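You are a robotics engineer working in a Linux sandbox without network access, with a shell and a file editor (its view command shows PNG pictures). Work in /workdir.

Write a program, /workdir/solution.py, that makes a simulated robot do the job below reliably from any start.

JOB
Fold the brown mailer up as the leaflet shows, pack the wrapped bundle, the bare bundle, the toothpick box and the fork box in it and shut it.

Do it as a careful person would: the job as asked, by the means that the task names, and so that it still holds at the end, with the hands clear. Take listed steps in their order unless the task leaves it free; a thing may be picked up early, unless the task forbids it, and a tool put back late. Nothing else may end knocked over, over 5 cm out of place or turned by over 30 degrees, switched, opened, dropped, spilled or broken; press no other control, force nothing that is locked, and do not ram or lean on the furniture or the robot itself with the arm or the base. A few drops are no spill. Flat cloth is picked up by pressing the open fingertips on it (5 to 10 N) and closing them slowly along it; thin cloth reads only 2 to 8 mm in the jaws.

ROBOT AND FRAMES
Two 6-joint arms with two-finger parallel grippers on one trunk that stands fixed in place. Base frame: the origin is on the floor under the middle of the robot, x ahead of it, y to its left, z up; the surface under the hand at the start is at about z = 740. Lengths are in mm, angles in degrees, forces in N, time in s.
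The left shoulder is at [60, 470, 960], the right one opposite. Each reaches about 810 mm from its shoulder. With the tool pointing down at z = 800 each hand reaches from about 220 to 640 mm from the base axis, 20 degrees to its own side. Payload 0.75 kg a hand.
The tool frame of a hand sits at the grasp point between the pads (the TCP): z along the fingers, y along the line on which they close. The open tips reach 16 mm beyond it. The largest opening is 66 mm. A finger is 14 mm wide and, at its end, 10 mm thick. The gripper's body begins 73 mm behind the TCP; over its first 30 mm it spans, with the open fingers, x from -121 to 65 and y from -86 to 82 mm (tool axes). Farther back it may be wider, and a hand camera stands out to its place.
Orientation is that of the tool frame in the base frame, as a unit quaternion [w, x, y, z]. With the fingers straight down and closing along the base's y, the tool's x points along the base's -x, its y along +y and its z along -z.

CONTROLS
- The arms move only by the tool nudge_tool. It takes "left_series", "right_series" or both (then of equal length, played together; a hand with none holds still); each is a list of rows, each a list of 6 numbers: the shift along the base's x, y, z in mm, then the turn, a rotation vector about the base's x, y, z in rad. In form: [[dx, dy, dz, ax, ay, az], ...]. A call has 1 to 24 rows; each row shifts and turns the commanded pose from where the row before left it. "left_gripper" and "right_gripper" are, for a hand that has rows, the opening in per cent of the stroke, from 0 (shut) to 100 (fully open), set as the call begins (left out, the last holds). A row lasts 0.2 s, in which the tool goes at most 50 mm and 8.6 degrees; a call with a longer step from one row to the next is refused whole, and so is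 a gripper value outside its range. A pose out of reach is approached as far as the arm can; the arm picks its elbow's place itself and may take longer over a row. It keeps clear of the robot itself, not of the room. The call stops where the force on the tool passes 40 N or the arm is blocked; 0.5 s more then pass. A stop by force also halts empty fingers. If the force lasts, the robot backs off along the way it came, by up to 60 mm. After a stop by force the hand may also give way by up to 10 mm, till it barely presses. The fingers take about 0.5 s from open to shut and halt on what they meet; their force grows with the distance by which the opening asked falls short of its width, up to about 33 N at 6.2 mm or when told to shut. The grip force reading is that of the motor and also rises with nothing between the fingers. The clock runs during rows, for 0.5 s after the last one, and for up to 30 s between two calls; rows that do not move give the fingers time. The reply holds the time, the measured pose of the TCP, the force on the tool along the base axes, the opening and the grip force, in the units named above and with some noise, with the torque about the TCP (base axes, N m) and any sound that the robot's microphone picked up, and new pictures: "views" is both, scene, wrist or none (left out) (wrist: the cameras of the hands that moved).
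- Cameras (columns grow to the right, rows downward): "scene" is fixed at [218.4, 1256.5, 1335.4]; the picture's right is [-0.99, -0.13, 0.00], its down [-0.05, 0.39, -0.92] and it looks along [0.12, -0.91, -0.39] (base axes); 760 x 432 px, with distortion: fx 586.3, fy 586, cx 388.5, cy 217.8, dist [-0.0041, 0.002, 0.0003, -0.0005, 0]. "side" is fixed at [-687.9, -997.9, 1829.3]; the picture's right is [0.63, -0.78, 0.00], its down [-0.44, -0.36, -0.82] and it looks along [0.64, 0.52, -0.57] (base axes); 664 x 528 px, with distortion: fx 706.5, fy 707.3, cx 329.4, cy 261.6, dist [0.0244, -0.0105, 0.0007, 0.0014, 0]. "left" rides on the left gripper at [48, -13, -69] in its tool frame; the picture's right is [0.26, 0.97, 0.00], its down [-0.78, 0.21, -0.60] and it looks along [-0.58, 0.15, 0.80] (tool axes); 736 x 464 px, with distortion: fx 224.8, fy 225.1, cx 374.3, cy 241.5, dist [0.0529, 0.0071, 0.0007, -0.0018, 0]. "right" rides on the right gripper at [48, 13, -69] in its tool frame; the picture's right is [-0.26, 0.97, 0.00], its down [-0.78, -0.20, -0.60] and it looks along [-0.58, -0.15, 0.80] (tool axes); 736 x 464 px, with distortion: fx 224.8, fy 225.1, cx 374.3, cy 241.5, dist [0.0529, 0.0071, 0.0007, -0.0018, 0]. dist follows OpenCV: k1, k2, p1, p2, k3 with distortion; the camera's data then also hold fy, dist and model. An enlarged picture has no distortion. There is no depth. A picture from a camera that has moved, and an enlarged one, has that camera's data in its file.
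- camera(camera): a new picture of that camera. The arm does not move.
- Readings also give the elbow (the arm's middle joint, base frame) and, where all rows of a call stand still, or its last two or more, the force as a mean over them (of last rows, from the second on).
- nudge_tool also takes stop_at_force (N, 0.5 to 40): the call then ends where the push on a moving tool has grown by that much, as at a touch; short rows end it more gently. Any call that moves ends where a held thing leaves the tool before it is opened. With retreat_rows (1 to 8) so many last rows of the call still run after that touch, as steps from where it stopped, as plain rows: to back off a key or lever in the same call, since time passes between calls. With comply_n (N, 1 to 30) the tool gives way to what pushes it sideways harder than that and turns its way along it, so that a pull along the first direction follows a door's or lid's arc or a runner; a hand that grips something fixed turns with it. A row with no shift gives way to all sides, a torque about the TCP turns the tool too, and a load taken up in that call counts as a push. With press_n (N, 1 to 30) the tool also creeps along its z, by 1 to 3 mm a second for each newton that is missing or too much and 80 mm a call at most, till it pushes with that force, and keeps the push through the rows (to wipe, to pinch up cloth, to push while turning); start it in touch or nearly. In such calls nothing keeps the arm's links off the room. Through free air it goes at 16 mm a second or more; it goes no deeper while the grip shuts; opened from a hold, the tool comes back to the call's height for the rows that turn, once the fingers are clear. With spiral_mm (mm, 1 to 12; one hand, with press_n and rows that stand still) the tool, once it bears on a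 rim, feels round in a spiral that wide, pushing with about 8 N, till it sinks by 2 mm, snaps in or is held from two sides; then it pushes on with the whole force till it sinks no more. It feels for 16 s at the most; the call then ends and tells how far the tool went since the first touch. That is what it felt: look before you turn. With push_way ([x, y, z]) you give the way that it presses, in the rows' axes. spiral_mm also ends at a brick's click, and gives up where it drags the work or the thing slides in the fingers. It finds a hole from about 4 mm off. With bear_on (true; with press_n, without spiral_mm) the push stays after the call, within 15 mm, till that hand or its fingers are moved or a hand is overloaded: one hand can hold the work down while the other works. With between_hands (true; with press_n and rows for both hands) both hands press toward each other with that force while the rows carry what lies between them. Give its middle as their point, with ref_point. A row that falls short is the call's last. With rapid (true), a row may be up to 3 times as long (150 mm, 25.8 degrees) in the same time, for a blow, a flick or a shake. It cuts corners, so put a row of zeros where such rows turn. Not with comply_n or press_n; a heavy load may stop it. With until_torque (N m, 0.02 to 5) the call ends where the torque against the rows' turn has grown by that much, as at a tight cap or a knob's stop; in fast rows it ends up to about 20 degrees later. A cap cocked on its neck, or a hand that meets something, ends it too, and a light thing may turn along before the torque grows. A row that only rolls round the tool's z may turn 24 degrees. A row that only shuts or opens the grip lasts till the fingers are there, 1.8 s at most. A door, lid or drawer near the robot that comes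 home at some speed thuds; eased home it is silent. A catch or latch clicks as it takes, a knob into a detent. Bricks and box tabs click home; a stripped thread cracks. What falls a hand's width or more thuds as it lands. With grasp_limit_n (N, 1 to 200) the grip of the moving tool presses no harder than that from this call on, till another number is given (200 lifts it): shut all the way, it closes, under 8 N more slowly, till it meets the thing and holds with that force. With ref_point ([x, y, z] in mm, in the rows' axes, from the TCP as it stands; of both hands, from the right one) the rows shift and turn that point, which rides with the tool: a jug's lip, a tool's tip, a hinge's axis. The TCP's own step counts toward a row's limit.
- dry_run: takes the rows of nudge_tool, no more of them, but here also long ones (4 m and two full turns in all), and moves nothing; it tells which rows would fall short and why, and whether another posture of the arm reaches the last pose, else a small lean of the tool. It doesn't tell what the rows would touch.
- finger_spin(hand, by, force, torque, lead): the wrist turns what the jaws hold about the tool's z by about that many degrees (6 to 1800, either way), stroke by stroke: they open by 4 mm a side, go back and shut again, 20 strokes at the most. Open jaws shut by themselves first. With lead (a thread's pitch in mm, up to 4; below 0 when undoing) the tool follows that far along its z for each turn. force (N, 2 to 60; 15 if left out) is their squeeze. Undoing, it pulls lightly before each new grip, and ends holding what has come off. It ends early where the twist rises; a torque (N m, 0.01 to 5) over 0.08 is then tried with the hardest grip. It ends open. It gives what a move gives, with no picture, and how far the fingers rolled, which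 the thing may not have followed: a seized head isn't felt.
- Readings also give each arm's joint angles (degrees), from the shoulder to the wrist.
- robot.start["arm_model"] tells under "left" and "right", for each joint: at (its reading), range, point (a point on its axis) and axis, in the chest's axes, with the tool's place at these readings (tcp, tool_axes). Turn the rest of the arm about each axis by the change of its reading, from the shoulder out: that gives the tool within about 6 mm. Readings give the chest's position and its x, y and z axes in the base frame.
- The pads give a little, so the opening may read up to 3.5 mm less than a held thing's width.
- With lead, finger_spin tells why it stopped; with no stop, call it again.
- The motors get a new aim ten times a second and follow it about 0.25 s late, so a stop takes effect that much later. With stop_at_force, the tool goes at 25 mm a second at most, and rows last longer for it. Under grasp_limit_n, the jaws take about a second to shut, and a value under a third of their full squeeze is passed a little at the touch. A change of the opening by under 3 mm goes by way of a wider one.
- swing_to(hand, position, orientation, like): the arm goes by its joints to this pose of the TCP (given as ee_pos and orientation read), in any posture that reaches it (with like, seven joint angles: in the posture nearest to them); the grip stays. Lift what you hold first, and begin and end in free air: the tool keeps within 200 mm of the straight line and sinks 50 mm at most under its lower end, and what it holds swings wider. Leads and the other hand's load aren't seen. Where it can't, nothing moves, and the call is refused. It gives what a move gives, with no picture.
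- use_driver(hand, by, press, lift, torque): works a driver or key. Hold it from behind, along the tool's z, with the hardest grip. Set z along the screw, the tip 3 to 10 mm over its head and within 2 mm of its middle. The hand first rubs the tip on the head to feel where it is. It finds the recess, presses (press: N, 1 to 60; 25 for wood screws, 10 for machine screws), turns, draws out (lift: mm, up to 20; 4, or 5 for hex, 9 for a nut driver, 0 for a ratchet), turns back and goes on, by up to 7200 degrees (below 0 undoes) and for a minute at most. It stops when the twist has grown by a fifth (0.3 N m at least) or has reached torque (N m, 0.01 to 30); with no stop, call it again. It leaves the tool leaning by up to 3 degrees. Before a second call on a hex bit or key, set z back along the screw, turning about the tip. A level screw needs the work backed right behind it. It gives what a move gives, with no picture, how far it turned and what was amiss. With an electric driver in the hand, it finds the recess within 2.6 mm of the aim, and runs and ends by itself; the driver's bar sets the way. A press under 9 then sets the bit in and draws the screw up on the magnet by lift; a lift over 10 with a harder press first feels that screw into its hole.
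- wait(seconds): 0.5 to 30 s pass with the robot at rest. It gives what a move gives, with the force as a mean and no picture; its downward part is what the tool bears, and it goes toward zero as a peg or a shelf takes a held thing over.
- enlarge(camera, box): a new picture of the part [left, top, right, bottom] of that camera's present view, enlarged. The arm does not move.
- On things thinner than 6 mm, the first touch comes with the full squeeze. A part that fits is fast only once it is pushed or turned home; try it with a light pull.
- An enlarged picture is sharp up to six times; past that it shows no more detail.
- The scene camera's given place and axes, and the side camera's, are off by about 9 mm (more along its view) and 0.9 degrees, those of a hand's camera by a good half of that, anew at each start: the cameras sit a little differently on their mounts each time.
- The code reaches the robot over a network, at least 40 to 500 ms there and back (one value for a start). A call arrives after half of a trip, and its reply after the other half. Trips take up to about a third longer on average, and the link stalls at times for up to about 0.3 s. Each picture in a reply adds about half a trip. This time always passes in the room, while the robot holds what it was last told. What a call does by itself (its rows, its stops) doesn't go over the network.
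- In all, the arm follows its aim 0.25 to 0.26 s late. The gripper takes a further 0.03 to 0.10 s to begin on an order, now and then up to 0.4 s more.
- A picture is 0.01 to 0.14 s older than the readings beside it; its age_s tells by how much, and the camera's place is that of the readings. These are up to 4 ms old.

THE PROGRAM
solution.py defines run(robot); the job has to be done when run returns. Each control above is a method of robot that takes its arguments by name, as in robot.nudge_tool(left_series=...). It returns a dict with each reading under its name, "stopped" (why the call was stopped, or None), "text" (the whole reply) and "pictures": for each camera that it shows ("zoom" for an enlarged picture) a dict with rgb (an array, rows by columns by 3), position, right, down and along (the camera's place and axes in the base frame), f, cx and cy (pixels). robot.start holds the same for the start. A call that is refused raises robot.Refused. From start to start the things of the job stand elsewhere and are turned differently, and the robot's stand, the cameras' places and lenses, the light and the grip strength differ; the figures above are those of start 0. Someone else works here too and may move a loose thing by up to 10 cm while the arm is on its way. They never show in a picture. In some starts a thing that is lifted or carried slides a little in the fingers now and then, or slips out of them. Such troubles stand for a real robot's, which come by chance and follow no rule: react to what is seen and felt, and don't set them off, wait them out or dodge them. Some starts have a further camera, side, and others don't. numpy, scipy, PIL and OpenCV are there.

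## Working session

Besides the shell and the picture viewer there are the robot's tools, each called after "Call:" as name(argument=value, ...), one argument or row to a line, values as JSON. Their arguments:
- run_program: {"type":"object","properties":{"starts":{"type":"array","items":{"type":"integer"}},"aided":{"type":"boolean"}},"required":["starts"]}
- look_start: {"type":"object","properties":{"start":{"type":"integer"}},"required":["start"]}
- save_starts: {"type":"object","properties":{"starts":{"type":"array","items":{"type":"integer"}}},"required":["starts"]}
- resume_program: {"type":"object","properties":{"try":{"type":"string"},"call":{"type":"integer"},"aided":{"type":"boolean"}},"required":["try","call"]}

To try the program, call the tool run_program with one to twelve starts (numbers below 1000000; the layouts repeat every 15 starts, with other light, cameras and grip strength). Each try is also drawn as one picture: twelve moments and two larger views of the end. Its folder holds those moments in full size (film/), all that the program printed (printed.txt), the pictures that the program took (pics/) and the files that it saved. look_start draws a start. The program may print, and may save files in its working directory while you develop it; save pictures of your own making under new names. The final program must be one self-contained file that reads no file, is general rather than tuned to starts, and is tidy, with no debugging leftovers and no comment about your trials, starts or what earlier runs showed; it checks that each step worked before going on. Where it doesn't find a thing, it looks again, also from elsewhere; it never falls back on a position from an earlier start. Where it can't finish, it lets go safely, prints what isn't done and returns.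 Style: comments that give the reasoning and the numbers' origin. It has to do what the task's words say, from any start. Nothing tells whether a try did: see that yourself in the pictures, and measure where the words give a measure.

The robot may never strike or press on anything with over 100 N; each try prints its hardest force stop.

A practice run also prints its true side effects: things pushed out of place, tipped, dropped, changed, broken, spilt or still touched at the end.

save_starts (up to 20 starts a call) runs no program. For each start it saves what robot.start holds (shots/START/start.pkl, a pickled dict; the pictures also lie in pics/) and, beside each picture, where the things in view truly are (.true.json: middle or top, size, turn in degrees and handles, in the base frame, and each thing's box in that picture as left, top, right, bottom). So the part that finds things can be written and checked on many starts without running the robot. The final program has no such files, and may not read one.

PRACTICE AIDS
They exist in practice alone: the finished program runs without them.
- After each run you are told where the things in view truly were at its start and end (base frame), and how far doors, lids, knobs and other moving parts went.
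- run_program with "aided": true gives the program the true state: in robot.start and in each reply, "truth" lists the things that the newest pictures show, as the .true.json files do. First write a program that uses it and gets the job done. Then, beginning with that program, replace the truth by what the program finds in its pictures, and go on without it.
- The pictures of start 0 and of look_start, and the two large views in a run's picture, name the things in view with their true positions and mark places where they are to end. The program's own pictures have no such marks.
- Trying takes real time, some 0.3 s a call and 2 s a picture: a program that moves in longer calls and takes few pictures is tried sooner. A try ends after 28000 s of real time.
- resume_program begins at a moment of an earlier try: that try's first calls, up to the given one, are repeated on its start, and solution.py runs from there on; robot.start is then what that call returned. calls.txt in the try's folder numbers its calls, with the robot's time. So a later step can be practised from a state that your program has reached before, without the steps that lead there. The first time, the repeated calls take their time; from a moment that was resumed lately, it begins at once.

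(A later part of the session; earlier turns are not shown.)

View /workdir/tmp/p.png

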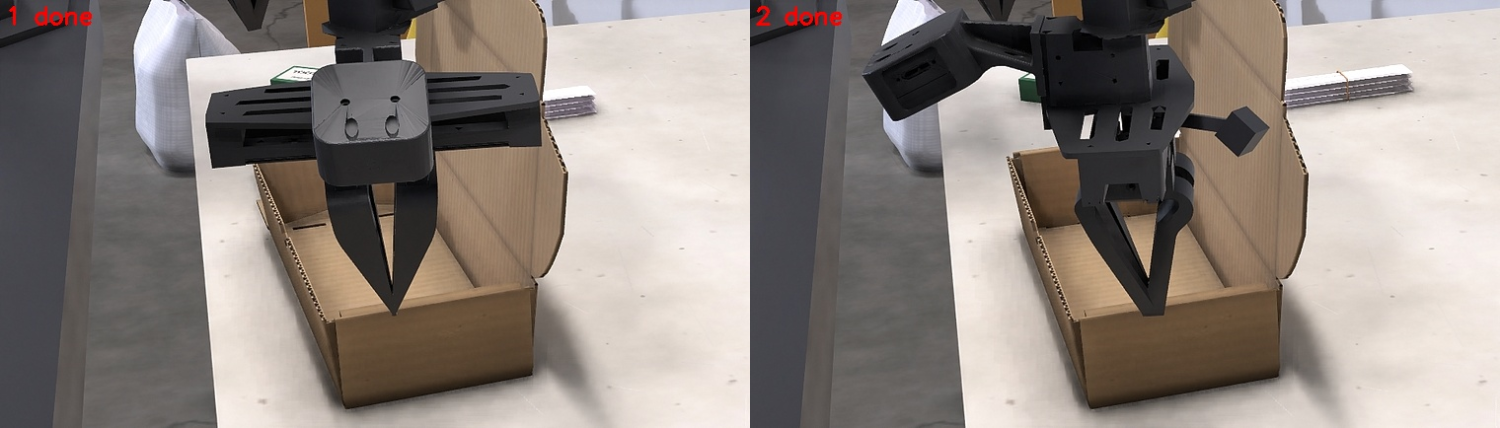

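```bash
cd /workdir; cp -r src /tmp/src_056; ls pics runs/056_start4 | head -30
```

```text
pics:

runs/056_start4:
calls.txt
ck_45left.pkl
ck_Eleft.pkl
ck_Eright.pkl
ck_downleft.pkl
ck_downright.pkl
film
film.png
log.txt
pics
printed.txt
snap_01.jpg
snap_02.jpg
solution.py
```

```bash
cd /workdir && cat tmp/fake.py && sed -n 1,60p tmp/geom.py | cut -c1-220
```

```text
# dry run of steps with an ideal robot: prints the clearance warnings
exec(open('/workdir/tmp/geom.py').read())
def LOG(*a): print(*[np.round(x,1) if isinstance(x,(np.ndarray,float)) else x for x in a])
def SNAP(*a,**k): pass
def TRACE(*a): pass
def SAVE(*a): pass
class Fake:
    n=0; t=0
    def __init__(s,j): s.j=j; s.g={h:a.opening for h,a in j.arms.items()}
    def reply(s):
        r={'stopped':None,'text':'','time_s':s.t,'truth':[]}
        for h,a in s.j.arms.items():
            T=a.chain.forward(a.aim); x,y,z,w=Rotation.from_matrix(T[:3,:3]).as_quat()
            r.update({h+'_orientation':[w,x,y,z],h+'_ee_pos':T[:3,3],h+'_joint angles':np.insert(a.aim,2,0),h+'_opening':s.g[h],h+'_ft_force':[0,0,0]})
        return r
    def nudge_tool(s,**k):
        s.n+=1; s.t+=0.8+0.2*len(k['left_series'])
        for h in HANDS:
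            R=np.array(k[h+'_series']); assert np.linalg.norm(R[:,:3],axis=1).max()<50 and np.degrees(np.linalg.norm(R[:,3:],axis=1).max())<8.6, 'row too long'
            if h+'_gripper' in k: s.g[h]=k[h+'_gripper']*.66
        return s.reply()
    def wait(s,seconds): s.t+=seconds; return s.reply()
def fake(cls,path,frame=None):
    class R: start={}; Refused=Exception
    j=LOAD(cls,R,path); j.robot=Fake(j)
    if frame is not None:
        for a in j.arms.values(): a.aim=a.chain.inverse(frame@inv(j.frame)@a.goal)-a.offset; a.joints=a.aim.copy(); a.sent=a.command(a.aim)
        j.frame=frame
    return j
exec(open('/workdir/tmp/util.py').read())
from scipy.spatial import cKDTree, ConvexHull
def _box(x,y,z): return np.array([(a,b,c) for a in x for b in y for c in z],float)
def _surf(V,d=3.5):
    H=ConvexHull(V); out=[]
    for t in V[H.simplices]:
        n=int(max(np.linalg.norm(t[0]-t[1]),np.linalg.norm(t[0]-t[2]),np.linalg.norm(t[1]-t[2]))/d)+1
        a,b=np.meshgrid(np.arange(n+1),np.arange(n+1)); k=a+b<=n
        out.append(t[0]+a[k,None]/n*(t[1]-t[0])+b[k,None]/n*(t[2]-t[0]))
    P=np.concatenate(out); return P[np.unique(np.round(P/(d*.7)).astype(int),axis=0,return_index=True)[1]]
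PAD=_box((-7,7),(0,9.5),(16,-12))
FING=_box((-17.5,15.5),(1.5,22),(-12.5,-40)); FING2=_box((-25.5,25.5),(4,26.5),(-40,-73))
def _cyl(r,z0,z1): return np.array([(r*np.cos(a),r*np.sin(a),z) for a in np.arange(8)*np.pi/4 for z in (z0,z1)])
def _fixed(s): return {'rail':_box((-21,21),(-82,82),(-73,-99)),'plate':_box((-34,34),(-35,35),(-95,-99)),'cube':_box((39,65),(-s*13-13,-s*13+13),(-67,-93)),'motor':_box((-39,14),(-23,23),(-88,-133)),
   'd405':np.array([(x,y,z) for x,z in ((-118,-114),(-103,-90),(-62,-113),(-76,-138),(-38,-133),(-38,-115)) for y in (-23,23)],float),'wrist':_cyl(40,-133,-225)}
_S={'pad':_surf(PAD,2),'fing':_surf(FING),'fing2':_surf(FING2)}; _F={h:{k:(V,_surf(V,4.5)) for k,V in _fixed(SIDE[h]).items()} for h in HANDS}
_FORE=_cyl(36,0,300); _FORES=_surf(_FORE,9)
_start=pickle.load(open('/workdir/shots/0/start.pkl','rb')); CH={h:Chain(_start,h) for h in HANDS}; 
def parts(hand,T,g=0,q=None):
    out={}
    for s,n in ((1,'+'),(-1,'-')):
        for k,V in (('pad',PAD),('fing',FING),('fing2',FING2)): out[k+n]=tuple(apply(T,(P+[0,g/2,0])*[1,s,1]) for P in (V,_S[k]))
    for k,(V,S) in _F[hand].items(): out[k]=(apply(T,V),apply(T,S))
    q=CH[hand].inverse(T); _,ax,pt=CH[hand].frames(q)
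    F=hand_pose(pt[2],pt[3]-pt[2],ax[1],np.zeros(3)); out['fore']=(apply(F,_FORE),apply(F,_FORES))
    return out,q
_DT={n:cv2.distanceTransform((PANEL_MAP!=k).astype(np.uint8),cv2.DIST_L2,5)/MAP_SCALE for k,n in enumerate(NAMES)}
def card_gap(P,poses,names=NAMES):
    best=(1e9,None)
    for n in names:
        L=apply(inv(poses[n]),P); c=(L[:,:2]-MAP_ORIGIN)*MAP_SCALE; cc=np.clip(c,0,np.array(PANEL_MAP.shape[::-1])-1); i=np.round(cc).astype(int)
        d=np.hypot(_DT[n][i[:,1],i[:,0]]+np.linalg.norm(c-cc,axis=1)/MAP_SCALE,np.maximum(np.abs(L[:,2])-1.5,0)).min()
        if d<best[0]: best=(d,n)
    return best
def gaps(frame,angles,hands,limit=12,skip=('pad+','pad-')):
    """hands: {hand:(T,opening)} -> text of everything nearer than limit"""
    poses=panel_poses(frame,angles); out=[]; PP={}
    for h,(T,g) in hands.items():
        P,q=parts(h,T,g); PP[h]=P; m=CH[h].margin(T); o=[]
        if m<limit or abs(q[4])<12 or abs(q[3])>150: o.append('LIMIT %.0f q=%s'%(m,np.round(q).astype(int)))
        for k,(V,S) in P.items():
            if k in skip: continue
            d,n=card_gap(S,poses)
            if d<(limit if k[:4]!='fing' else 1.5): o.append('%s/%s %.0f'%(k,n,d))
            z=S[:,2].min()-TABLE
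            if k[:4]!='fing' and z<25+limit/2: o.append('%s/table %.0f'%(k,z))
            st=np.maximum(S[:,0]-160,S[:,2]-838).min()
            if st<limit: o.append('%s/stand %.0f'%(k,st))
            lf=np.maximum(np.maximum(640-S[:,0],S[:,1]+80),S[:,2]-980).min()
            if lf<limit: o.append('%s/leaflet %.0f'%(k,lf))
        out.append(h[0].upper()+': '+', '.join(o))
    if len(PP)==2:
        A,B=[np.concatenate([s for v,s in PP[h].values()]) for h in HANDS]; d,i=cKDTree(A).query(B); k=d.argmin()
        nm=[np.concatenate([[n]*len(s) for n,(v,s) in PP[h].items()]) for h in HANDS]
        if d[k]<limit+15: out.append('hands %s/%s %.0f'%(nm[0][i[k]],nm[1][k],d[k]))
    return ' | '.join(out)
def show(frame,angles,hands,az=-60,el=25,size=480,span=520,centre=(0,0,70),text=''):
    d=np.array([np.cos(np.radians(az))*np.cos(np.radians(el)),np.sin(np.radians(az))*np.cos(np.radians(el)),np.sin(np.radians(el))]); d=frame[:3,:3]@d
    r=unit(np.cross(EZ,d)); u=np.cross(d,r); c=apply(frame,centre); Z=np.full((size,size),-1e9); im=np.full((size,size,3),255,np.uint8)
    yy,xx=np.mgrid[:size,:size]
```

```bash
cd /workdir; ls; ls src exp tmp; wc -l src/*.py
```

```text
__pycache__
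build.sh
exp
pics
runs
shots
solution.py
src
start0
tmp
exp:
e01.py
e02.py
e03.py
e04.py
e05.py
e06.py
e07.py
e08.py
e09.py
e10.py
e11.py
e12.py
e13.py
e14.py
e15.py
e16.py
e17.py
e18.py
e19.py
e20.py
e21.py
e22.py
e23.py
e24.py

src:
a_math.py
b_kin.py
c_mailer.py
d_view.py
e_fit.py
f_arm.py
g_calib.py
h_job.py
i_walls.py
j_sides.py
x_geom.py
y_debug.py

tmp:
cams.pkl
chk.py
fake.py
geo.py
geom.py
kp.py
m_scene.png
mont.py
p.png
plot.py
rect.png
rect.py
show.sh
snaps.py
t1.py
t10.py
t11.py
t12.py
t13.py
t14.py
t15.py
t16.py
t17.py
t18.py
t19.py
t2.py
t20.py
t21.py
t22.py
t23.py
t3.py
t4.py
t5.py
t6.py
t7.py
t8.py
t9.py
util.py
  104 src/a_math.py
   80 src/b_kin.py
   98 src/c_mailer.py
   62 src/d_view.py
  198 src/e_fit.py
  148 src/f_arm.py
   45 src/g_calib.py
   62 src/h_job.py
  115 src/i_walls.py
   94 src/j_sides.py
   58 src/x_geom.py
   95 src/y_debug.py
 1159 total
```

```bash
cd /workdir; cat src/a_math.py src/b_kin.py src/c_mailer.py src/d_view.py
```

```text
import time
import numpy as np
import cv2
from scipy.optimize import least_squares
from scipy.spatial.transform import Rotation

HANDS = ("left", "right")
SIDE = {"left": 1.0, "right": -1.0}     # sign of y on each hand's own side
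EX, EY, EZ = np.eye(3)
TABLE = 740.0
OPEN = 66.0                             # the widest opening
TIP = np.array([0.0, 0.0, 16.0])        # the middle between the fingers' ends (tool frame)
PAD_X, PAD_Y = 7.0, 9.5                 # half a finger's width, and its thickness
LEDGE = -20.5                           # tool z from which on a finger is about 10 mm stouter to each side


def unit(v):
    v = np.asarray(v, float)
    return v / np.linalg.norm(v)


def rot(axis, degrees):
    return cv2.Rodrigues(unit(axis) * np.radians(degrees))[0]


def expm(vector):
    return cv2.Rodrigues(np.asarray(vector, float))[0]


def logm(R):
    return Rotation.from_matrix(R).as_rotvec()


def pose(R=np.eye(3), p=(0, 0, 0)):
    T = np.eye(4)
    T[:3, :3], T[:3, 3] = R, p
    return T


def inv(T):
    return pose(T[:3, :3].T, -T[:3, :3].T @ T[:3, 3])


def apply(T, points):
    return np.asarray(points, float) @ T[:3, :3].T + T[:3, 3]


def other(hand):
    return HANDS[1 - HANDS.index(hand)]


def steps(first, last, size):
    """Even steps of at most this size that lead from first to last."""
    return np.linspace(first, last, max(1, int(np.ceil(abs(last - first) / size))) + 1)[1:]


def tip_of(T):
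    return apply(T, TIP)


def turn_about(point, axis, degrees):
    R = rot(axis, degrees)
    return pose(R, point - R @ point)


def blend(A, B, s):
    """The pose a share s of the way from A to B."""
    R = expm(s * logm(B[:3, :3] @ A[:3, :3].T)) @ A[:3, :3]
    return pose(R, (1 - s) * A[:3, 3] + s * B[:3, 3])


def read_pose(reply, hand):
    w, x, y, z = reply[hand + "_orientation"]
    return pose(Rotation.from_quat([x, y, z, w]).as_matrix(), reply[hand + "_ee_pos"])


def twist(x):
    """The pose of a small shift (mm) and turn (rad)."""
    return pose(expm(x[3:6]), x[:3])


def untwist(T):
    return np.concatenate([T[:3, 3], logm(T[:3, :3])])


def on_table(x, y, yaw):
    return pose(rot(EZ, yaw), (x, y, TABLE))


def yaw_of(T):
    return np.degrees(np.arctan2(T[1, 0], T[0, 0]))


def spread(mm, degrees):
    """Six standard deviations, for a shift and a turn."""
    return np.concatenate([np.broadcast_to(mm, 3), np.radians(np.broadcast_to(degrees, 3))])


class Trouble(Exception):
    """A step did not work and could not be put right."""


class Halt(Trouble):
    """The robot stopped a move."""


class Chain:
    """An arm's kinematics. The right arm reads as the mirror image of the left one."""

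    def __init__(self, start, hand):
        model = start["arm_model"][hand]
        points = np.array(model["point"])
        self.side = SIDE[hand]
        self.shoulder = points[1] + np.round(start["chest position"], -1)
        self.upper = np.linalg.norm(points[3] - points[1])
        self.fore = np.linalg.norm(points[5] - points[3])
        self.hand = np.linalg.norm(model["tcp"] - points[5])
        elbow = points[3] - points[1]
        self.crank = np.degrees(np.arctan2(np.hypot(*elbow[:2]), elbow[2])) - model["at"][1]
        self.range = np.delete(np.array(model["range"]), 2, 0)

    def frames(self, q):
        """The tool's pose, and each joint's axis and a point on it."""
        s = self.side
        R1 = rot(EZ, -s * q[0])
        elbow = self.shoulder + R1 @ rot(EY, q[1] + self.crank) @ EZ * self.upper
        R3 = R1 @ rot(EY, q[1] + q[2])
        wrist = elbow + R3[:, 2] * self.fore
        R4 = R3 @ rot(EZ, -s * q[3])
        R5 = R4 @ rot(EY, q[4])
        R6 = R5 @ rot(EZ, -s * q[5])
        axes = np.array([-s * EZ, R1[:, 1], R1[:, 1], -s * R3[:, 2], R4[:, 1], -s * R5[:, 2]])
        points = np.array([self.shoulder, self.shoulder, elbow, wrist, wrist, wrist])
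        return pose(R6, wrist + R6[:, 2] * self.hand), axes, points

    def forward(self, q):
        return self.frames(q)[0]

    def place_wrist(self, wrist):
        """The first three joints, elbow up, for a place of the wrist."""
        w = wrist - self.shoulder
        d = min(np.linalg.norm(w), self.upper + self.fore - 0.5)
        lean = np.arctan2(np.hypot(w[0], w[1]), w[2])
        a = np.arccos((self.upper ** 2 + d * d - self.fore ** 2) / (2 * self.upper * d))
        b = np.arccos((self.fore ** 2 + d * d - self.upper ** 2) / (2 * self.fore * d))
        q1 = np.degrees(lean - a) - self.crank
        return -self.side * np.degrees(np.arctan2(w[1], w[0])), q1, np.degrees(lean + b) - q1

    def inverse(self, T, flipped=False):
        """The joints for a pose. All planned poses bend the wrist the same way, so it never has to flip."""
        s = self.side
        q0, q1, q2 = self.place_wrist(T[:3, 3] - T[:3, 2] * self.hand)
        M = (rot(EZ, -s * q0) @ rot(EY, q1 + q2)).T @ T[:3, :3]
        roll = -s * np.degrees(np.arctan2(M[1, 2], M[0, 2]))
        bend = np.degrees(np.arccos(np.clip(M[2, 2], -1, 1)))
        spin = -s * np.degrees(np.arctan2(M[2, 1], -M[2, 0]))
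        wrist = (roll + 180, -bend, spin + 180) if flipped else (roll, bend, spin)
        return (np.array([q0, q1, q2, *wrist]) + 180) % 360 - 180

    def between(self, a, b, s):
        """The joints a share s of the way from a to b: the tips go straight and the wrist's joints turn evenly."""
        q = a + s * (b - a)
        tip = (1 - s) * tip_of(self.forward(a)) + s * tip_of(self.forward(b))
        for _ in range(8):
            T, axes, points = self.frames(q)
            miss = tip - tip_of(T)
            if np.linalg.norm(miss) < 0.05:
                break
            J = np.radians(np.cross(axes[:3], tip_of(T) - points[:3])).T
            q[:3] += np.linalg.solve(J.T @ J + 0.05 * np.eye(3), J.T @ miss)
        return q

    def length(self, a, b):
        """The size of a move in mm, by its fastest sixth. A degree counts as 5 mm, much as in a row's limits."""
        poses = [self.forward(self.between(a, b, s)) for s in np.linspace(0, 1, 7)]
        change = np.array([untwist(inv(A) @ B) for A, B in zip(poses, poses[1:])])
        return max(6 * np.linalg.norm(change[:, :3], axis=1).max(),
                   30 * np.degrees(np.linalg.norm(change[:, 3:], axis=1).max()), 3 * np.abs(b - a).max())

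    def margin(self, T):
        """How far a pose is inside the arm's limits: the least of the joints' room in degrees and the reach in mm."""
        q = self.inverse(T)
        reach = self.upper + self.fore - np.linalg.norm(T[:3, 3] - T[:3, 2] * self.hand - self.shoulder)
        return min(reach, (q - self.range[:, 0]).min(), (self.range[:, 1] - q).min())


# ---------------------------------------------------------------------------
# The mailer. Its frame: origin in the middle of the floor panel's underside, X toward the lid,
# Y to the left, Z up. All sizes (mm) were measured on rectified pictures of the flat blank.
# ---------------------------------------------------------------------------
CARD = 3.0
HALF_DEPTH, HALF_LENGTH, WALL = 55.5, 137.2, 56.8      # between the creases
LID_X, TUCK_X, TUCK_END = 112.3, 220.4, 272.0
EAR_Y, WING_Y, TOP_Y, INNER_Y, INNER_END = 133.8, 126.2, 194.4, 201.0, 255.0


def both_halves(points):
    return points + [(x, -y) for x, y in points[::-1]]


def die_cut():
    """name: (parent, point on the crease, way from the crease into the panel, outline)."""
    ear = [(58.0, EAR_Y), (58.0, 180.5), (61.5, 184.5), (94.0, 184.5), (109.0, 160.0), (110.5, EAR_Y)]
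    wing = [(113.5, WING_Y), (115.5, 134.0), (121.5, 144.0), (131.0, 154.0), (144.5, 164.0), (161.0, 174.0),
            (197.0, 174.0), (213.0, WING_Y)]
    panels = {
        "floor": (None, None, None, both_halves([(-HALF_DEPTH, HALF_LENGTH), (HALF_DEPTH, HALF_LENGTH)])),
        "front": ("floor", (-HALF_DEPTH, 0), (-1, 0), both_halves(
            [(-101.0, 0.1), (-104.0, 8.0), (-112.0, 11.0), (-112.0, EAR_Y), (-HALF_DEPTH, EAR_Y)])),
        "back": ("floor", (HALF_DEPTH, 0), (1, 0), both_halves([(HALF_DEPTH, EAR_Y), (LID_X, EAR_Y)])),
        "lid": ("back", (LID_X, 0), (1, 0), both_halves([(LID_X, WING_Y), (TUCK_X, WING_Y)])),
        "tuck": ("lid", (TUCK_X, 0), (1, 0), both_halves(
            [(TUCK_X, 122.5), (251.0, 122.0), (261.5, 119.0), (269.0, 111.5), (TUCK_END, 101.0)])),
    }
    for hand, s in SIDE.items():
        for name, parent, y, outline in (
                ("front ear", "front", EAR_Y, [(-x, y) for x, y in ear]),
                ("back ear", "back", EAR_Y, ear),
                ("wing", "lid", WING_Y, wing),
                ("outer", "floor", HALF_LENGTH, [(-56.3, HALF_LENGTH), (-56.3, TOP_Y), (56.3, TOP_Y), (56.3, HALF_LENGTH)]),
                ("top", hand + " outer", TOP_Y, [(-52.5, TOP_Y), (-52.5, INNER_Y), (52.5, INNER_Y), (52.5, TOP_Y)]),
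                ("inner", hand + " top", INNER_Y, [(-52.5, INNER_Y), (-50.8, INNER_END), (50.8, INNER_END), (52.5, INNER_Y)])):
            panels[f"{hand} {name}"] = (parent, (0, s * y), (0, s), [(a, s * b) for a, b in outline])
    return panels


PANELS = die_cut()
NAMES = list(PANELS)
HINGES = NAMES[1:]
MAP_ORIGIN, MAP_SCALE = np.array([-130.0, -280.0]), 2


def panel_map():
    """The flat blank as a raster of panel numbers (-1: no card)."""
    raster = np.full((560 * MAP_SCALE, 420 * MAP_SCALE), -1, np.int16)
    for k, name in enumerate(NAMES):
        corners = (np.array(PANELS[name][3]) - MAP_ORIGIN) * MAP_SCALE
        cv2.fillPoly(raster, [np.round(corners).astype(np.int32)], k)
    return raster


PANEL_MAP = panel_map()


def panel_at(flat):
    cell = np.round(np.clip((flat[..., :2] - MAP_ORIGIN) * MAP_SCALE, 0, np.array(PANEL_MAP.shape[::-1]) - 1))
    cell = cell.astype(int)
    return PANEL_MAP[cell[..., 1], cell[..., 0]]


def panel_poses(frame, angles):
    """For each panel the pose that takes its flat coordinates (z = 0 in mid-card) to the base frame."""
    poses = {"floor": frame @ pose(p=(0, 0, CARD / 2))}
    for name in HINGES:
        parent, point, way, _ = PANELS[name]
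        poses[name] = poses[parent] @ turn_about(np.append(point, 0.0), np.cross(np.append(way, 0), EZ),
                                                 angles.get(name, 0.0))
    return poses


def edge_samples(spacing=7.0):
    """Points along every panel's rim: panel number, flat place, outward normal, and whether it is a cut edge."""
    rows = []
    for k, name in enumerate(NAMES):
        corners = np.array(PANELS[name][3], float)
        for a, b in zip(corners, np.roll(corners, -1, 0)):
            length = np.linalg.norm(b - a)
            if length < 6:
                continue
            normal = np.array([b[1] - a[1], a[0] - b[0]]) / length
            if panel_at((a + b) / 2 + 1.5 * normal) == k:
                normal = -normal
            count = max(1, int(length / spacing))
            for s in (np.arange(count) + 0.5) / count:
                point = a + s * (b - a)
                beyond = panel_at(point + 1.2 * normal)
                joined = beyond >= 0 and (PANELS[NAMES[beyond]][0] == name or PANELS[name][0] == NAMES[beyond])
                rows.append([k, *point, *normal, not joined])
    return np.array(rows)


RIM = edge_samples()


# ---------------------------------------------------------------------------
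# Pictures
# ---------------------------------------------------------------------------
class View:
    """One picture, made free of distortion, with its camera's pose (x right, y down, z along)."""

    def __init__(self, picture):
        rgb = np.ascontiguousarray(picture["rgb"], np.uint8)
        self.K = np.array([[picture["f"], 0, picture["cx"]], [0, picture.get("fy", picture["f"]), picture["cy"]], [0, 0, 1]])
        if picture.get("dist") is not None:
            rgb = cv2.undistort(rgb, self.K, np.array(picture["dist"], float))
        axes = np.array([picture["right"], picture["down"], picture["along"]], float).T
        self.given = pose(Rotation.from_matrix(axes).as_matrix(), picture["position"])
        self.pose = self.given
        self.rgb = rgb
        self.size = np.array(rgb.shape[1::-1])
        # Logarithms turn shade and colour cast into plain offsets; the 6 tames the grain in the dark.
        log = np.log(cv2.GaussianBlur(rgb.astype(np.float32), (0, 0), 0.7) + 6)
        self.light = log.mean(2)
        self.warm = log[..., 0] - log[..., 2]
        self.green = log[..., 1] - (log[..., 0] + log[..., 2]) / 2
        self.dark = np.percentile(self.light, 90) - 1.15

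    def project(self, points, camera=None):
        c = apply(inv(self.pose if camera is None else camera), points)
        depth = np.maximum(c[..., 2:], 1.0)
        return c[..., :2] / depth * self.K[[0, 1], [0, 1]] + self.K[:2, 2], c[..., 2]

    def rays(self, pixels):
        xy = (np.asarray(pixels, float) - self.K[:2, 2]) / self.K[[0, 1], [0, 1]]
        return np.concatenate([xy, np.ones_like(xy[..., :1])], -1) @ self.pose[:3, :3].T

    def on_plane(self, pixels, z):
        rays = self.rays(pixels)
        return self.pose[:3, 3] + rays * ((z - self.pose[2, 3]) / rays[..., 2:])

    def inside(self, pixels, border=0):
        return ((pixels >= border) & (pixels <= self.size - 1 - border)).all(-1)


def sample(image, pixels):
    pixels = np.asarray(pixels, np.float32)
    if not pixels.size:
        return np.zeros(pixels.shape[:-1] + image.shape[2:], image.dtype)
    flat = pixels.reshape(-1, pixels.shape[-2], 2)
    return cv2.remap(image, flat[..., 0], flat[..., 1], cv2.INTER_LINEAR,
                     borderMode=cv2.BORDER_REPLICATE).reshape(pixels.shape[:-1] + image.shape[2:])


def cast(poses, origin, rays):
    """For rays from one origin: the first panel hit (-1: none), and at what multiple of the ray."""
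    first = np.full(rays.shape[:-1], -1)
    reach = np.full(rays.shape[:-1], np.inf)
    for k, name in enumerate(NAMES):
        T = poses[name]
        o, d = (origin - T[:3, 3]) @ T[:3, :3], rays @ T[:3, :3]
        t = -o[2] / np.where(np.abs(d[..., 2]) < 1e-9, 1e-9, d[..., 2])
        hit = (t > 0) & (t < reach) & (panel_at(o + t[..., None] * d) == k)
        first[hit], reach[hit] = k, t[hit]
    return first, reach
```

```bash
cd /workdir; cat src/f_arm.py src/g_calib.py src/h_job.py
```

```text
# ---------------------------------------------------------------------------
# Moving the arms
# ---------------------------------------------------------------------------
# A joint rests behind its command by sag and friction. In degrees, fitted to logged free moves:
# SAG per N m of the arm's own weight, and DRAG plus LOAD_DRAG per N m against the way it last turned.
SAG = np.array([0, 0.2, 0.083, 0.3, 0.18, 0])
DRAG = np.array([0.17, 0.62, 0.0, 0.15, 0.28, 0.18])
LOAD_DRAG = np.array([0, 0.08, 0.15, 0, 0, 0])
GIVE = 1 / np.array([2.4, 4.6, 4.0, 0.9, 1.4, 0.3])       # degrees per N m from outside
NO_PUSH = np.zeros(3)


class Arm:
    """Turns wanted true poses into commanded ones, and readings into true poses."""

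    def __init__(self, start, hand):
        self.name = hand
        self.chain = Chain(start, hand)
        self.offset = np.zeros(6)        # true joint angles less their readings
        self.given_mount = inv(read_pose(start, hand)) @ View(start["pictures"][hand]).given
        self.mount = self.given_mount    # the camera in the tool frame
        self.update(start)
        self.trim = np.zeros(6)          # what is learnt of the lag beyond the fitted figures
        self.rebase()

    def update(self, reply):
        self.joints = self.chain.inverse(read_pose(reply, self.name), reply[self.name + "_joint angles"][5] < 0)
        self.opening = reply[self.name + "_opening"]
        self.force = np.array(reply[self.name + "_ft_force"])

    @property
    def pose(self):
        return self.chain.forward(self.joints + self.offset)

    @property
    def goal(self):
        return self.chain.forward(self.aim + self.offset)

    def weight_torque(self, q):
        """N m at each joint, from rough link masses (kg) of an arm of this size."""
        T, axes, points = self.chain.frames(q)
        elbow, wrist = points[2], points[3]
        links = ((0.8, 0.69 * elbow + 0.31 * points[0], 2), (0.32, 0.65 * elbow + 0.35 * wrist, 3),
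                 (0.41, 0.15 * elbow + 0.85 * wrist, 4), (0.72, apply(T, [-8, 0, -100]), 6))
        torque = np.zeros(6)
        for mass, centre, carried_by in links:
            torque[:carried_by] += (np.cross(centre - points, -0.00981 * mass * EZ) * axes).sum(1)[:carried_by]
        return torque

    def command(self, q):
        load = self.weight_torque(q)
        T, axes, points = self.chain.frames(q)
        effort = (np.cross(tip_of(T) - points, self.push / 1000) * axes).sum(1)
        friction = self.heading * (DRAG + LOAD_DRAG * np.abs(load - effort))
        return self.chain.forward(q - SAG * load + GIVE * effort + friction + self.trim)

    def rebase(self):
        """At the start and after a stop the robot is told to stay just where it is."""
        self.aim = self.joints.copy()    # the readings that the last row asked for
        self.heading = np.zeros(6)       # -1..1: which way each joint last turned
        self.push = NO_PUSH              # N that the fingertips are to put on what they touch
        self.sent = self.command(self.aim)

    def row(self, joints, push):
        """The row that brings the arm to these true joint angles, pushing there with that force."""
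        q = joints - self.offset
        self.heading = np.clip(self.heading + (q - self.aim) / 0.15, -1, 1)
        self.aim, self.push = q, push
        before, self.sent = self.sent, self.command(q)
        return [*(self.sent[:3, 3] - before[:3, 3]), *logm(self.sent[:3, :3] @ before[:3, :3].T)]


def hand_pose(place, along, across, point=TIP):
    """The TCP pose with the tool's `point` at `place`, the fingers pointing `along`, the camera toward `across`."""
    z = unit(along)
    x = unit(across - z * np.dot(across, z))
    R = np.column_stack([x, np.cross(z, x), z])
    return pose(R, place - R @ point)


class Rig:
    """Both arms, moved together along paths of true poses."""

    def __init__(self, robot):
        self.robot = robot
        self.arms = {hand: Arm(robot.start, hand) for hand in HANDS}
        self.reply = robot.start

    def move(self, paths, speed=120.0, grip=None, free=(), pause=0, **options):
        """Runs each hand through its list of poses, or of (pose, push); the k-th ones are reached together.

        Hands named in `free` end in free air, so what they miss their aim by is learnt as trim.
        """
        paths = {hand: [w if isinstance(w, tuple) else (w, NO_PUSH) for w in (path if isinstance(path, list) else [path])]
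                 for hand, path in paths.items()}
        plan = {hand: [(arm.aim + arm.offset, arm.push)] for hand, arm in self.arms.items()}
        for k in range(max(map(len, paths.values()), default=1)):
            legs, rows = {}, 1
            for hand, arm in self.arms.items():
                a, pushed = plan[hand][-1]
                b, push = a, pushed
                if k < len(paths.get(hand, ())):
                    T, push = paths[hand][k]
                    if arm.chain.margin(T) < 0:
                        raise Trouble(f"the {hand} arm does not reach far enough")
                    b = arm.chain.inverse(T)
                legs[hand] = a, b, pushed, push
                # A row lasts 0.2 s and changes a push by 3 N at most.
                rows = max(rows, arm.chain.length(a, b) / (0.2 * speed), np.linalg.norm(push - pushed) / 3)
            for hand, (a, b, pushed, push) in legs.items():
                plan[hand] += [(self.arms[hand].chain.between(a, b, s), pushed + s * (push - pushed))
                               for s in steps(0, 1, 1 / (rows - 0.05))]
        plan = {hand: rows[1:] + rows[-1:] * pause for hand, rows in plan.items()}
        PLAN(self, plan, speed, grip)
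        for first in range(0, len(plan["left"]), 24):
            call = {hand + "_series": [self.arms[hand].row(*step) for step in plan[hand][first:first + 24]] for hand in HANDS}
            if first == 0:
                call.update({hand + "_gripper": float(np.clip(100 * mm / OPEN, 0, 100)) for hand, mm in (grip or {}).items()})
            self.take(self.robot.nudge_tool(**call, **options))
            TRACE(self, HANDS)
            short = [hand for hand in HANDS if self.reply["stopped"] or hand + " hand out of reach" in self.reply["text"]]
            for hand in short:
                self.arms[hand].rebase()
            if short:
                raise Halt(self.reply["stopped"] or f"the {short[0]} arm fell short")
        for hand in free:
            arm = self.arms[hand]
            arm.trim += 0.6 * np.clip(arm.aim - arm.joints, -0.6, 0.6)

    def take(self, reply):
        self.reply = reply
        self.clicks = getattr(self, "clicks", 0) + sum(line.count("click") for line in reply["text"].split("\n") if line.startswith("heard"))
        for arm in self.arms.values():
            arm.update(reply)

    def wait(self, seconds):
        for part in np.diff([*range(0, seconds, 30), seconds]):
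            self.take(self.robot.wait(seconds=float(part)))

    def set_grip(self, hand, mm):
        """The fingers take up to a second, delays included; rows that stand still give them that time."""
        self.move({}, grip={hand: mm}, pause=3)

    def back_off(self, hand, mm):
        """The pose that far back along the fingers."""
        return self.arms[hand].goal @ pose(p=(0, 0, -mm))


# ---------------------------------------------------------------------------
# Calibration: the flat blank is a target of known shape for the hand cameras
# ---------------------------------------------------------------------------
OFFSET_SD = np.array([1.0, 1.5, 1.5, 2.5, 2.5, 2.5])      # degrees; together the task's 2 to 6
STILL = spread(0, 0)


def sight_blank(view):
    """A camera's pose in the flat blank's frame and the information on it, or None if the blank is not clear."""
    frame, agreement = find_blank(view)
    if agreement < 0.5:
        return None
    fit = Fit([view], frame, {}, STILL, {}, [spread(20, 4)], (20, 14, 10, 6, 4, 3, 3))
    if fit.matched.sum() < 60 or fit.share < 0.6:
        return None
    return inv(frame) @ view.pose, fit.evidence[-6:, -6:]


def calibrate(arms, sightings, mounts, frames):
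    """Sets the arms' joint offsets and camera mounts; returns the blank's frames.

    A sighting is (hand, joint readings, number of the blank's frame, camera pose in it, information).
    """
    # The joints' play lets a camera lie about 0.7 mm and 0.12 degrees off any rigid model.
    play = np.diag(spread(0.7, 0.12) ** 2)
    roots = [np.linalg.cholesky(np.linalg.inv(np.linalg.inv(s[4] + 1e-4 * np.linalg.inv(play)) + play)).T for s in sightings]

    def unpack(x):
        hands = {hand: (x[12 * k:][:6], mounts[hand][0] @ twist(x[12 * k + 6:])) for k, hand in enumerate(HANDS)}
        return hands, [frame @ twist([*x[24 + 3 * k:][:2], 0, 0, 0, x[26 + 3 * k]]) for k, frame in enumerate(frames)]

    def misses(x):
        hands, placed = unpack(x)
        out = [root @ untwist(inv(placed[k] @ seen) @ arms[hand].chain.forward(q + hands[hand][0]) @ hands[hand][1])
               for root, (hand, q, k, seen, _) in zip(roots, sightings)]
        for k, hand in enumerate(HANDS):
            out += [x[12 * k:][:6] / OFFSET_SD, np.linalg.cholesky(mounts[hand][1]).T @ x[12 * k + 6:][:6]]
        return np.concatenate(out)
    result = least_squares(misses, np.zeros(24 + 3 * len(frames)), loss="soft_l1", f_scale=2.0, x_scale="jac")
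    hands, placed = unpack(result.x)
    for hand in HANDS:
        arms[hand].offset, arms[hand].mount = hands[hand]
    return placed, np.linalg.norm(result.fun[:6 * len(sightings)].reshape(-1, 6), axis=1)


PARK = (-40, 255, 115)


class Cell(Rig):
    """The arms together with what is known of the cameras and the mailer."""

    def __init__(self, robot):
        super().__init__(robot)
        self.frame = None                # the mailer's pose
        self.angles = {name: 0.0 for name in HINGES}
        self.scene = None                # the scene camera's true pose

    def at(self, hand, place, along=(0, 0, -1), across=(-1, 0, 0), point=TIP):
        """A hand's pose, given in the mailer's frame as for the left hand and mirrored for the right one."""
        mirror = np.array([1, SIDE[hand], 1])
        return self.frame @ hand_pose(mirror * place, mirror * along, mirror * across, mirror * point)

    def on(self, hand, panel, angles, place, along, across, point=TIP, frame=None):
        """The same in the flat coordinates of a panel, with the creases at these angles."""
        mirror = np.array([1, SIDE[hand], 1])
        poses = panel_poses(self.frame if frame is None else frame, {**self.angles, **angles})
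        return poses[panel] @ hand_pose(mirror * place, mirror * along, mirror * across, mirror * point)

    def parked(self, hand, like=None):
        """Upright beside the mailer, where the hand has room to roll; rolled as it is for the pose `like`."""
        arm = self.arms[hand]
        q, w = arm.chain.inverse(self.at(hand, PARK)), arm.chain.inverse(arm.goal if like is None else like)
        q[5] = np.clip(w[5] + w[3] * np.cos(np.radians(w[4])), -170, 170)
        return arm.chain.forward(q)

    def travel(self, hand, T, opening=0.0):
        self.move({hand: [self.parked(hand), self.parked(hand, T), T]}, speed=170, grip={hand: opening}, free=[hand])

    def hand_view(self, hand):
        view = View(self.robot.camera(camera=hand)["pictures"][hand])
        view.pose = self.arms[hand].pose @ self.arms[hand].mount
        return view

    def survey(self):
        """Finds the blank and calibrates both arms and the scene camera on it."""
        start = self.robot.start
        self.frame = find_blank(View(start["pictures"]["left"]))[0]
        stations = (((-30, 170, 190), (0, 0, -1), (-1, 0.6, 0)), ((-70, 140, 120), (0.35, -0.2, -1), (-1, 0.1, 0)),
                    ((10, 200, 120), (0, -0.5, -1), (-0.2, 1, 0)), ((-70, 200, 90), (0.1, -0.4, -1), (-0.8, 0.8, 0)),
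                    ((-40, 130, 110), (-0.1, 0, -1), (-1, -0.3, 0)))
        sightings, views = [], {hand: [] for hand in HANDS}
        for station in stations:
            self.move({hand: self.at(hand, *station) for hand in HANDS}, free=HANDS, pause=1)
            for hand in HANDS:
                view = self.hand_view(hand)
                views[hand].append(view)
                seen = sight_blank(view)
                if seen:
                    sightings.append((hand, self.arms[hand].joints, 0, *seen))
        mounts = {hand: fit_mount(views[hand], self.arms[hand].given_mount) for hand in HANDS}
        (self.frame,), misses = calibrate(self.arms, sightings, mounts, [self.frame])
        view = View(self.robot.camera(camera="scene")["pictures"]["scene"])
        self.scene = self.frame @ sight_blank(view)[0]
        self.scene_K = view.K
        LOG("survey", len(sightings), misses, self.frame[:2, 3], yaw_of(self.frame), *[self.arms[h].offset for h in HANDS])
```

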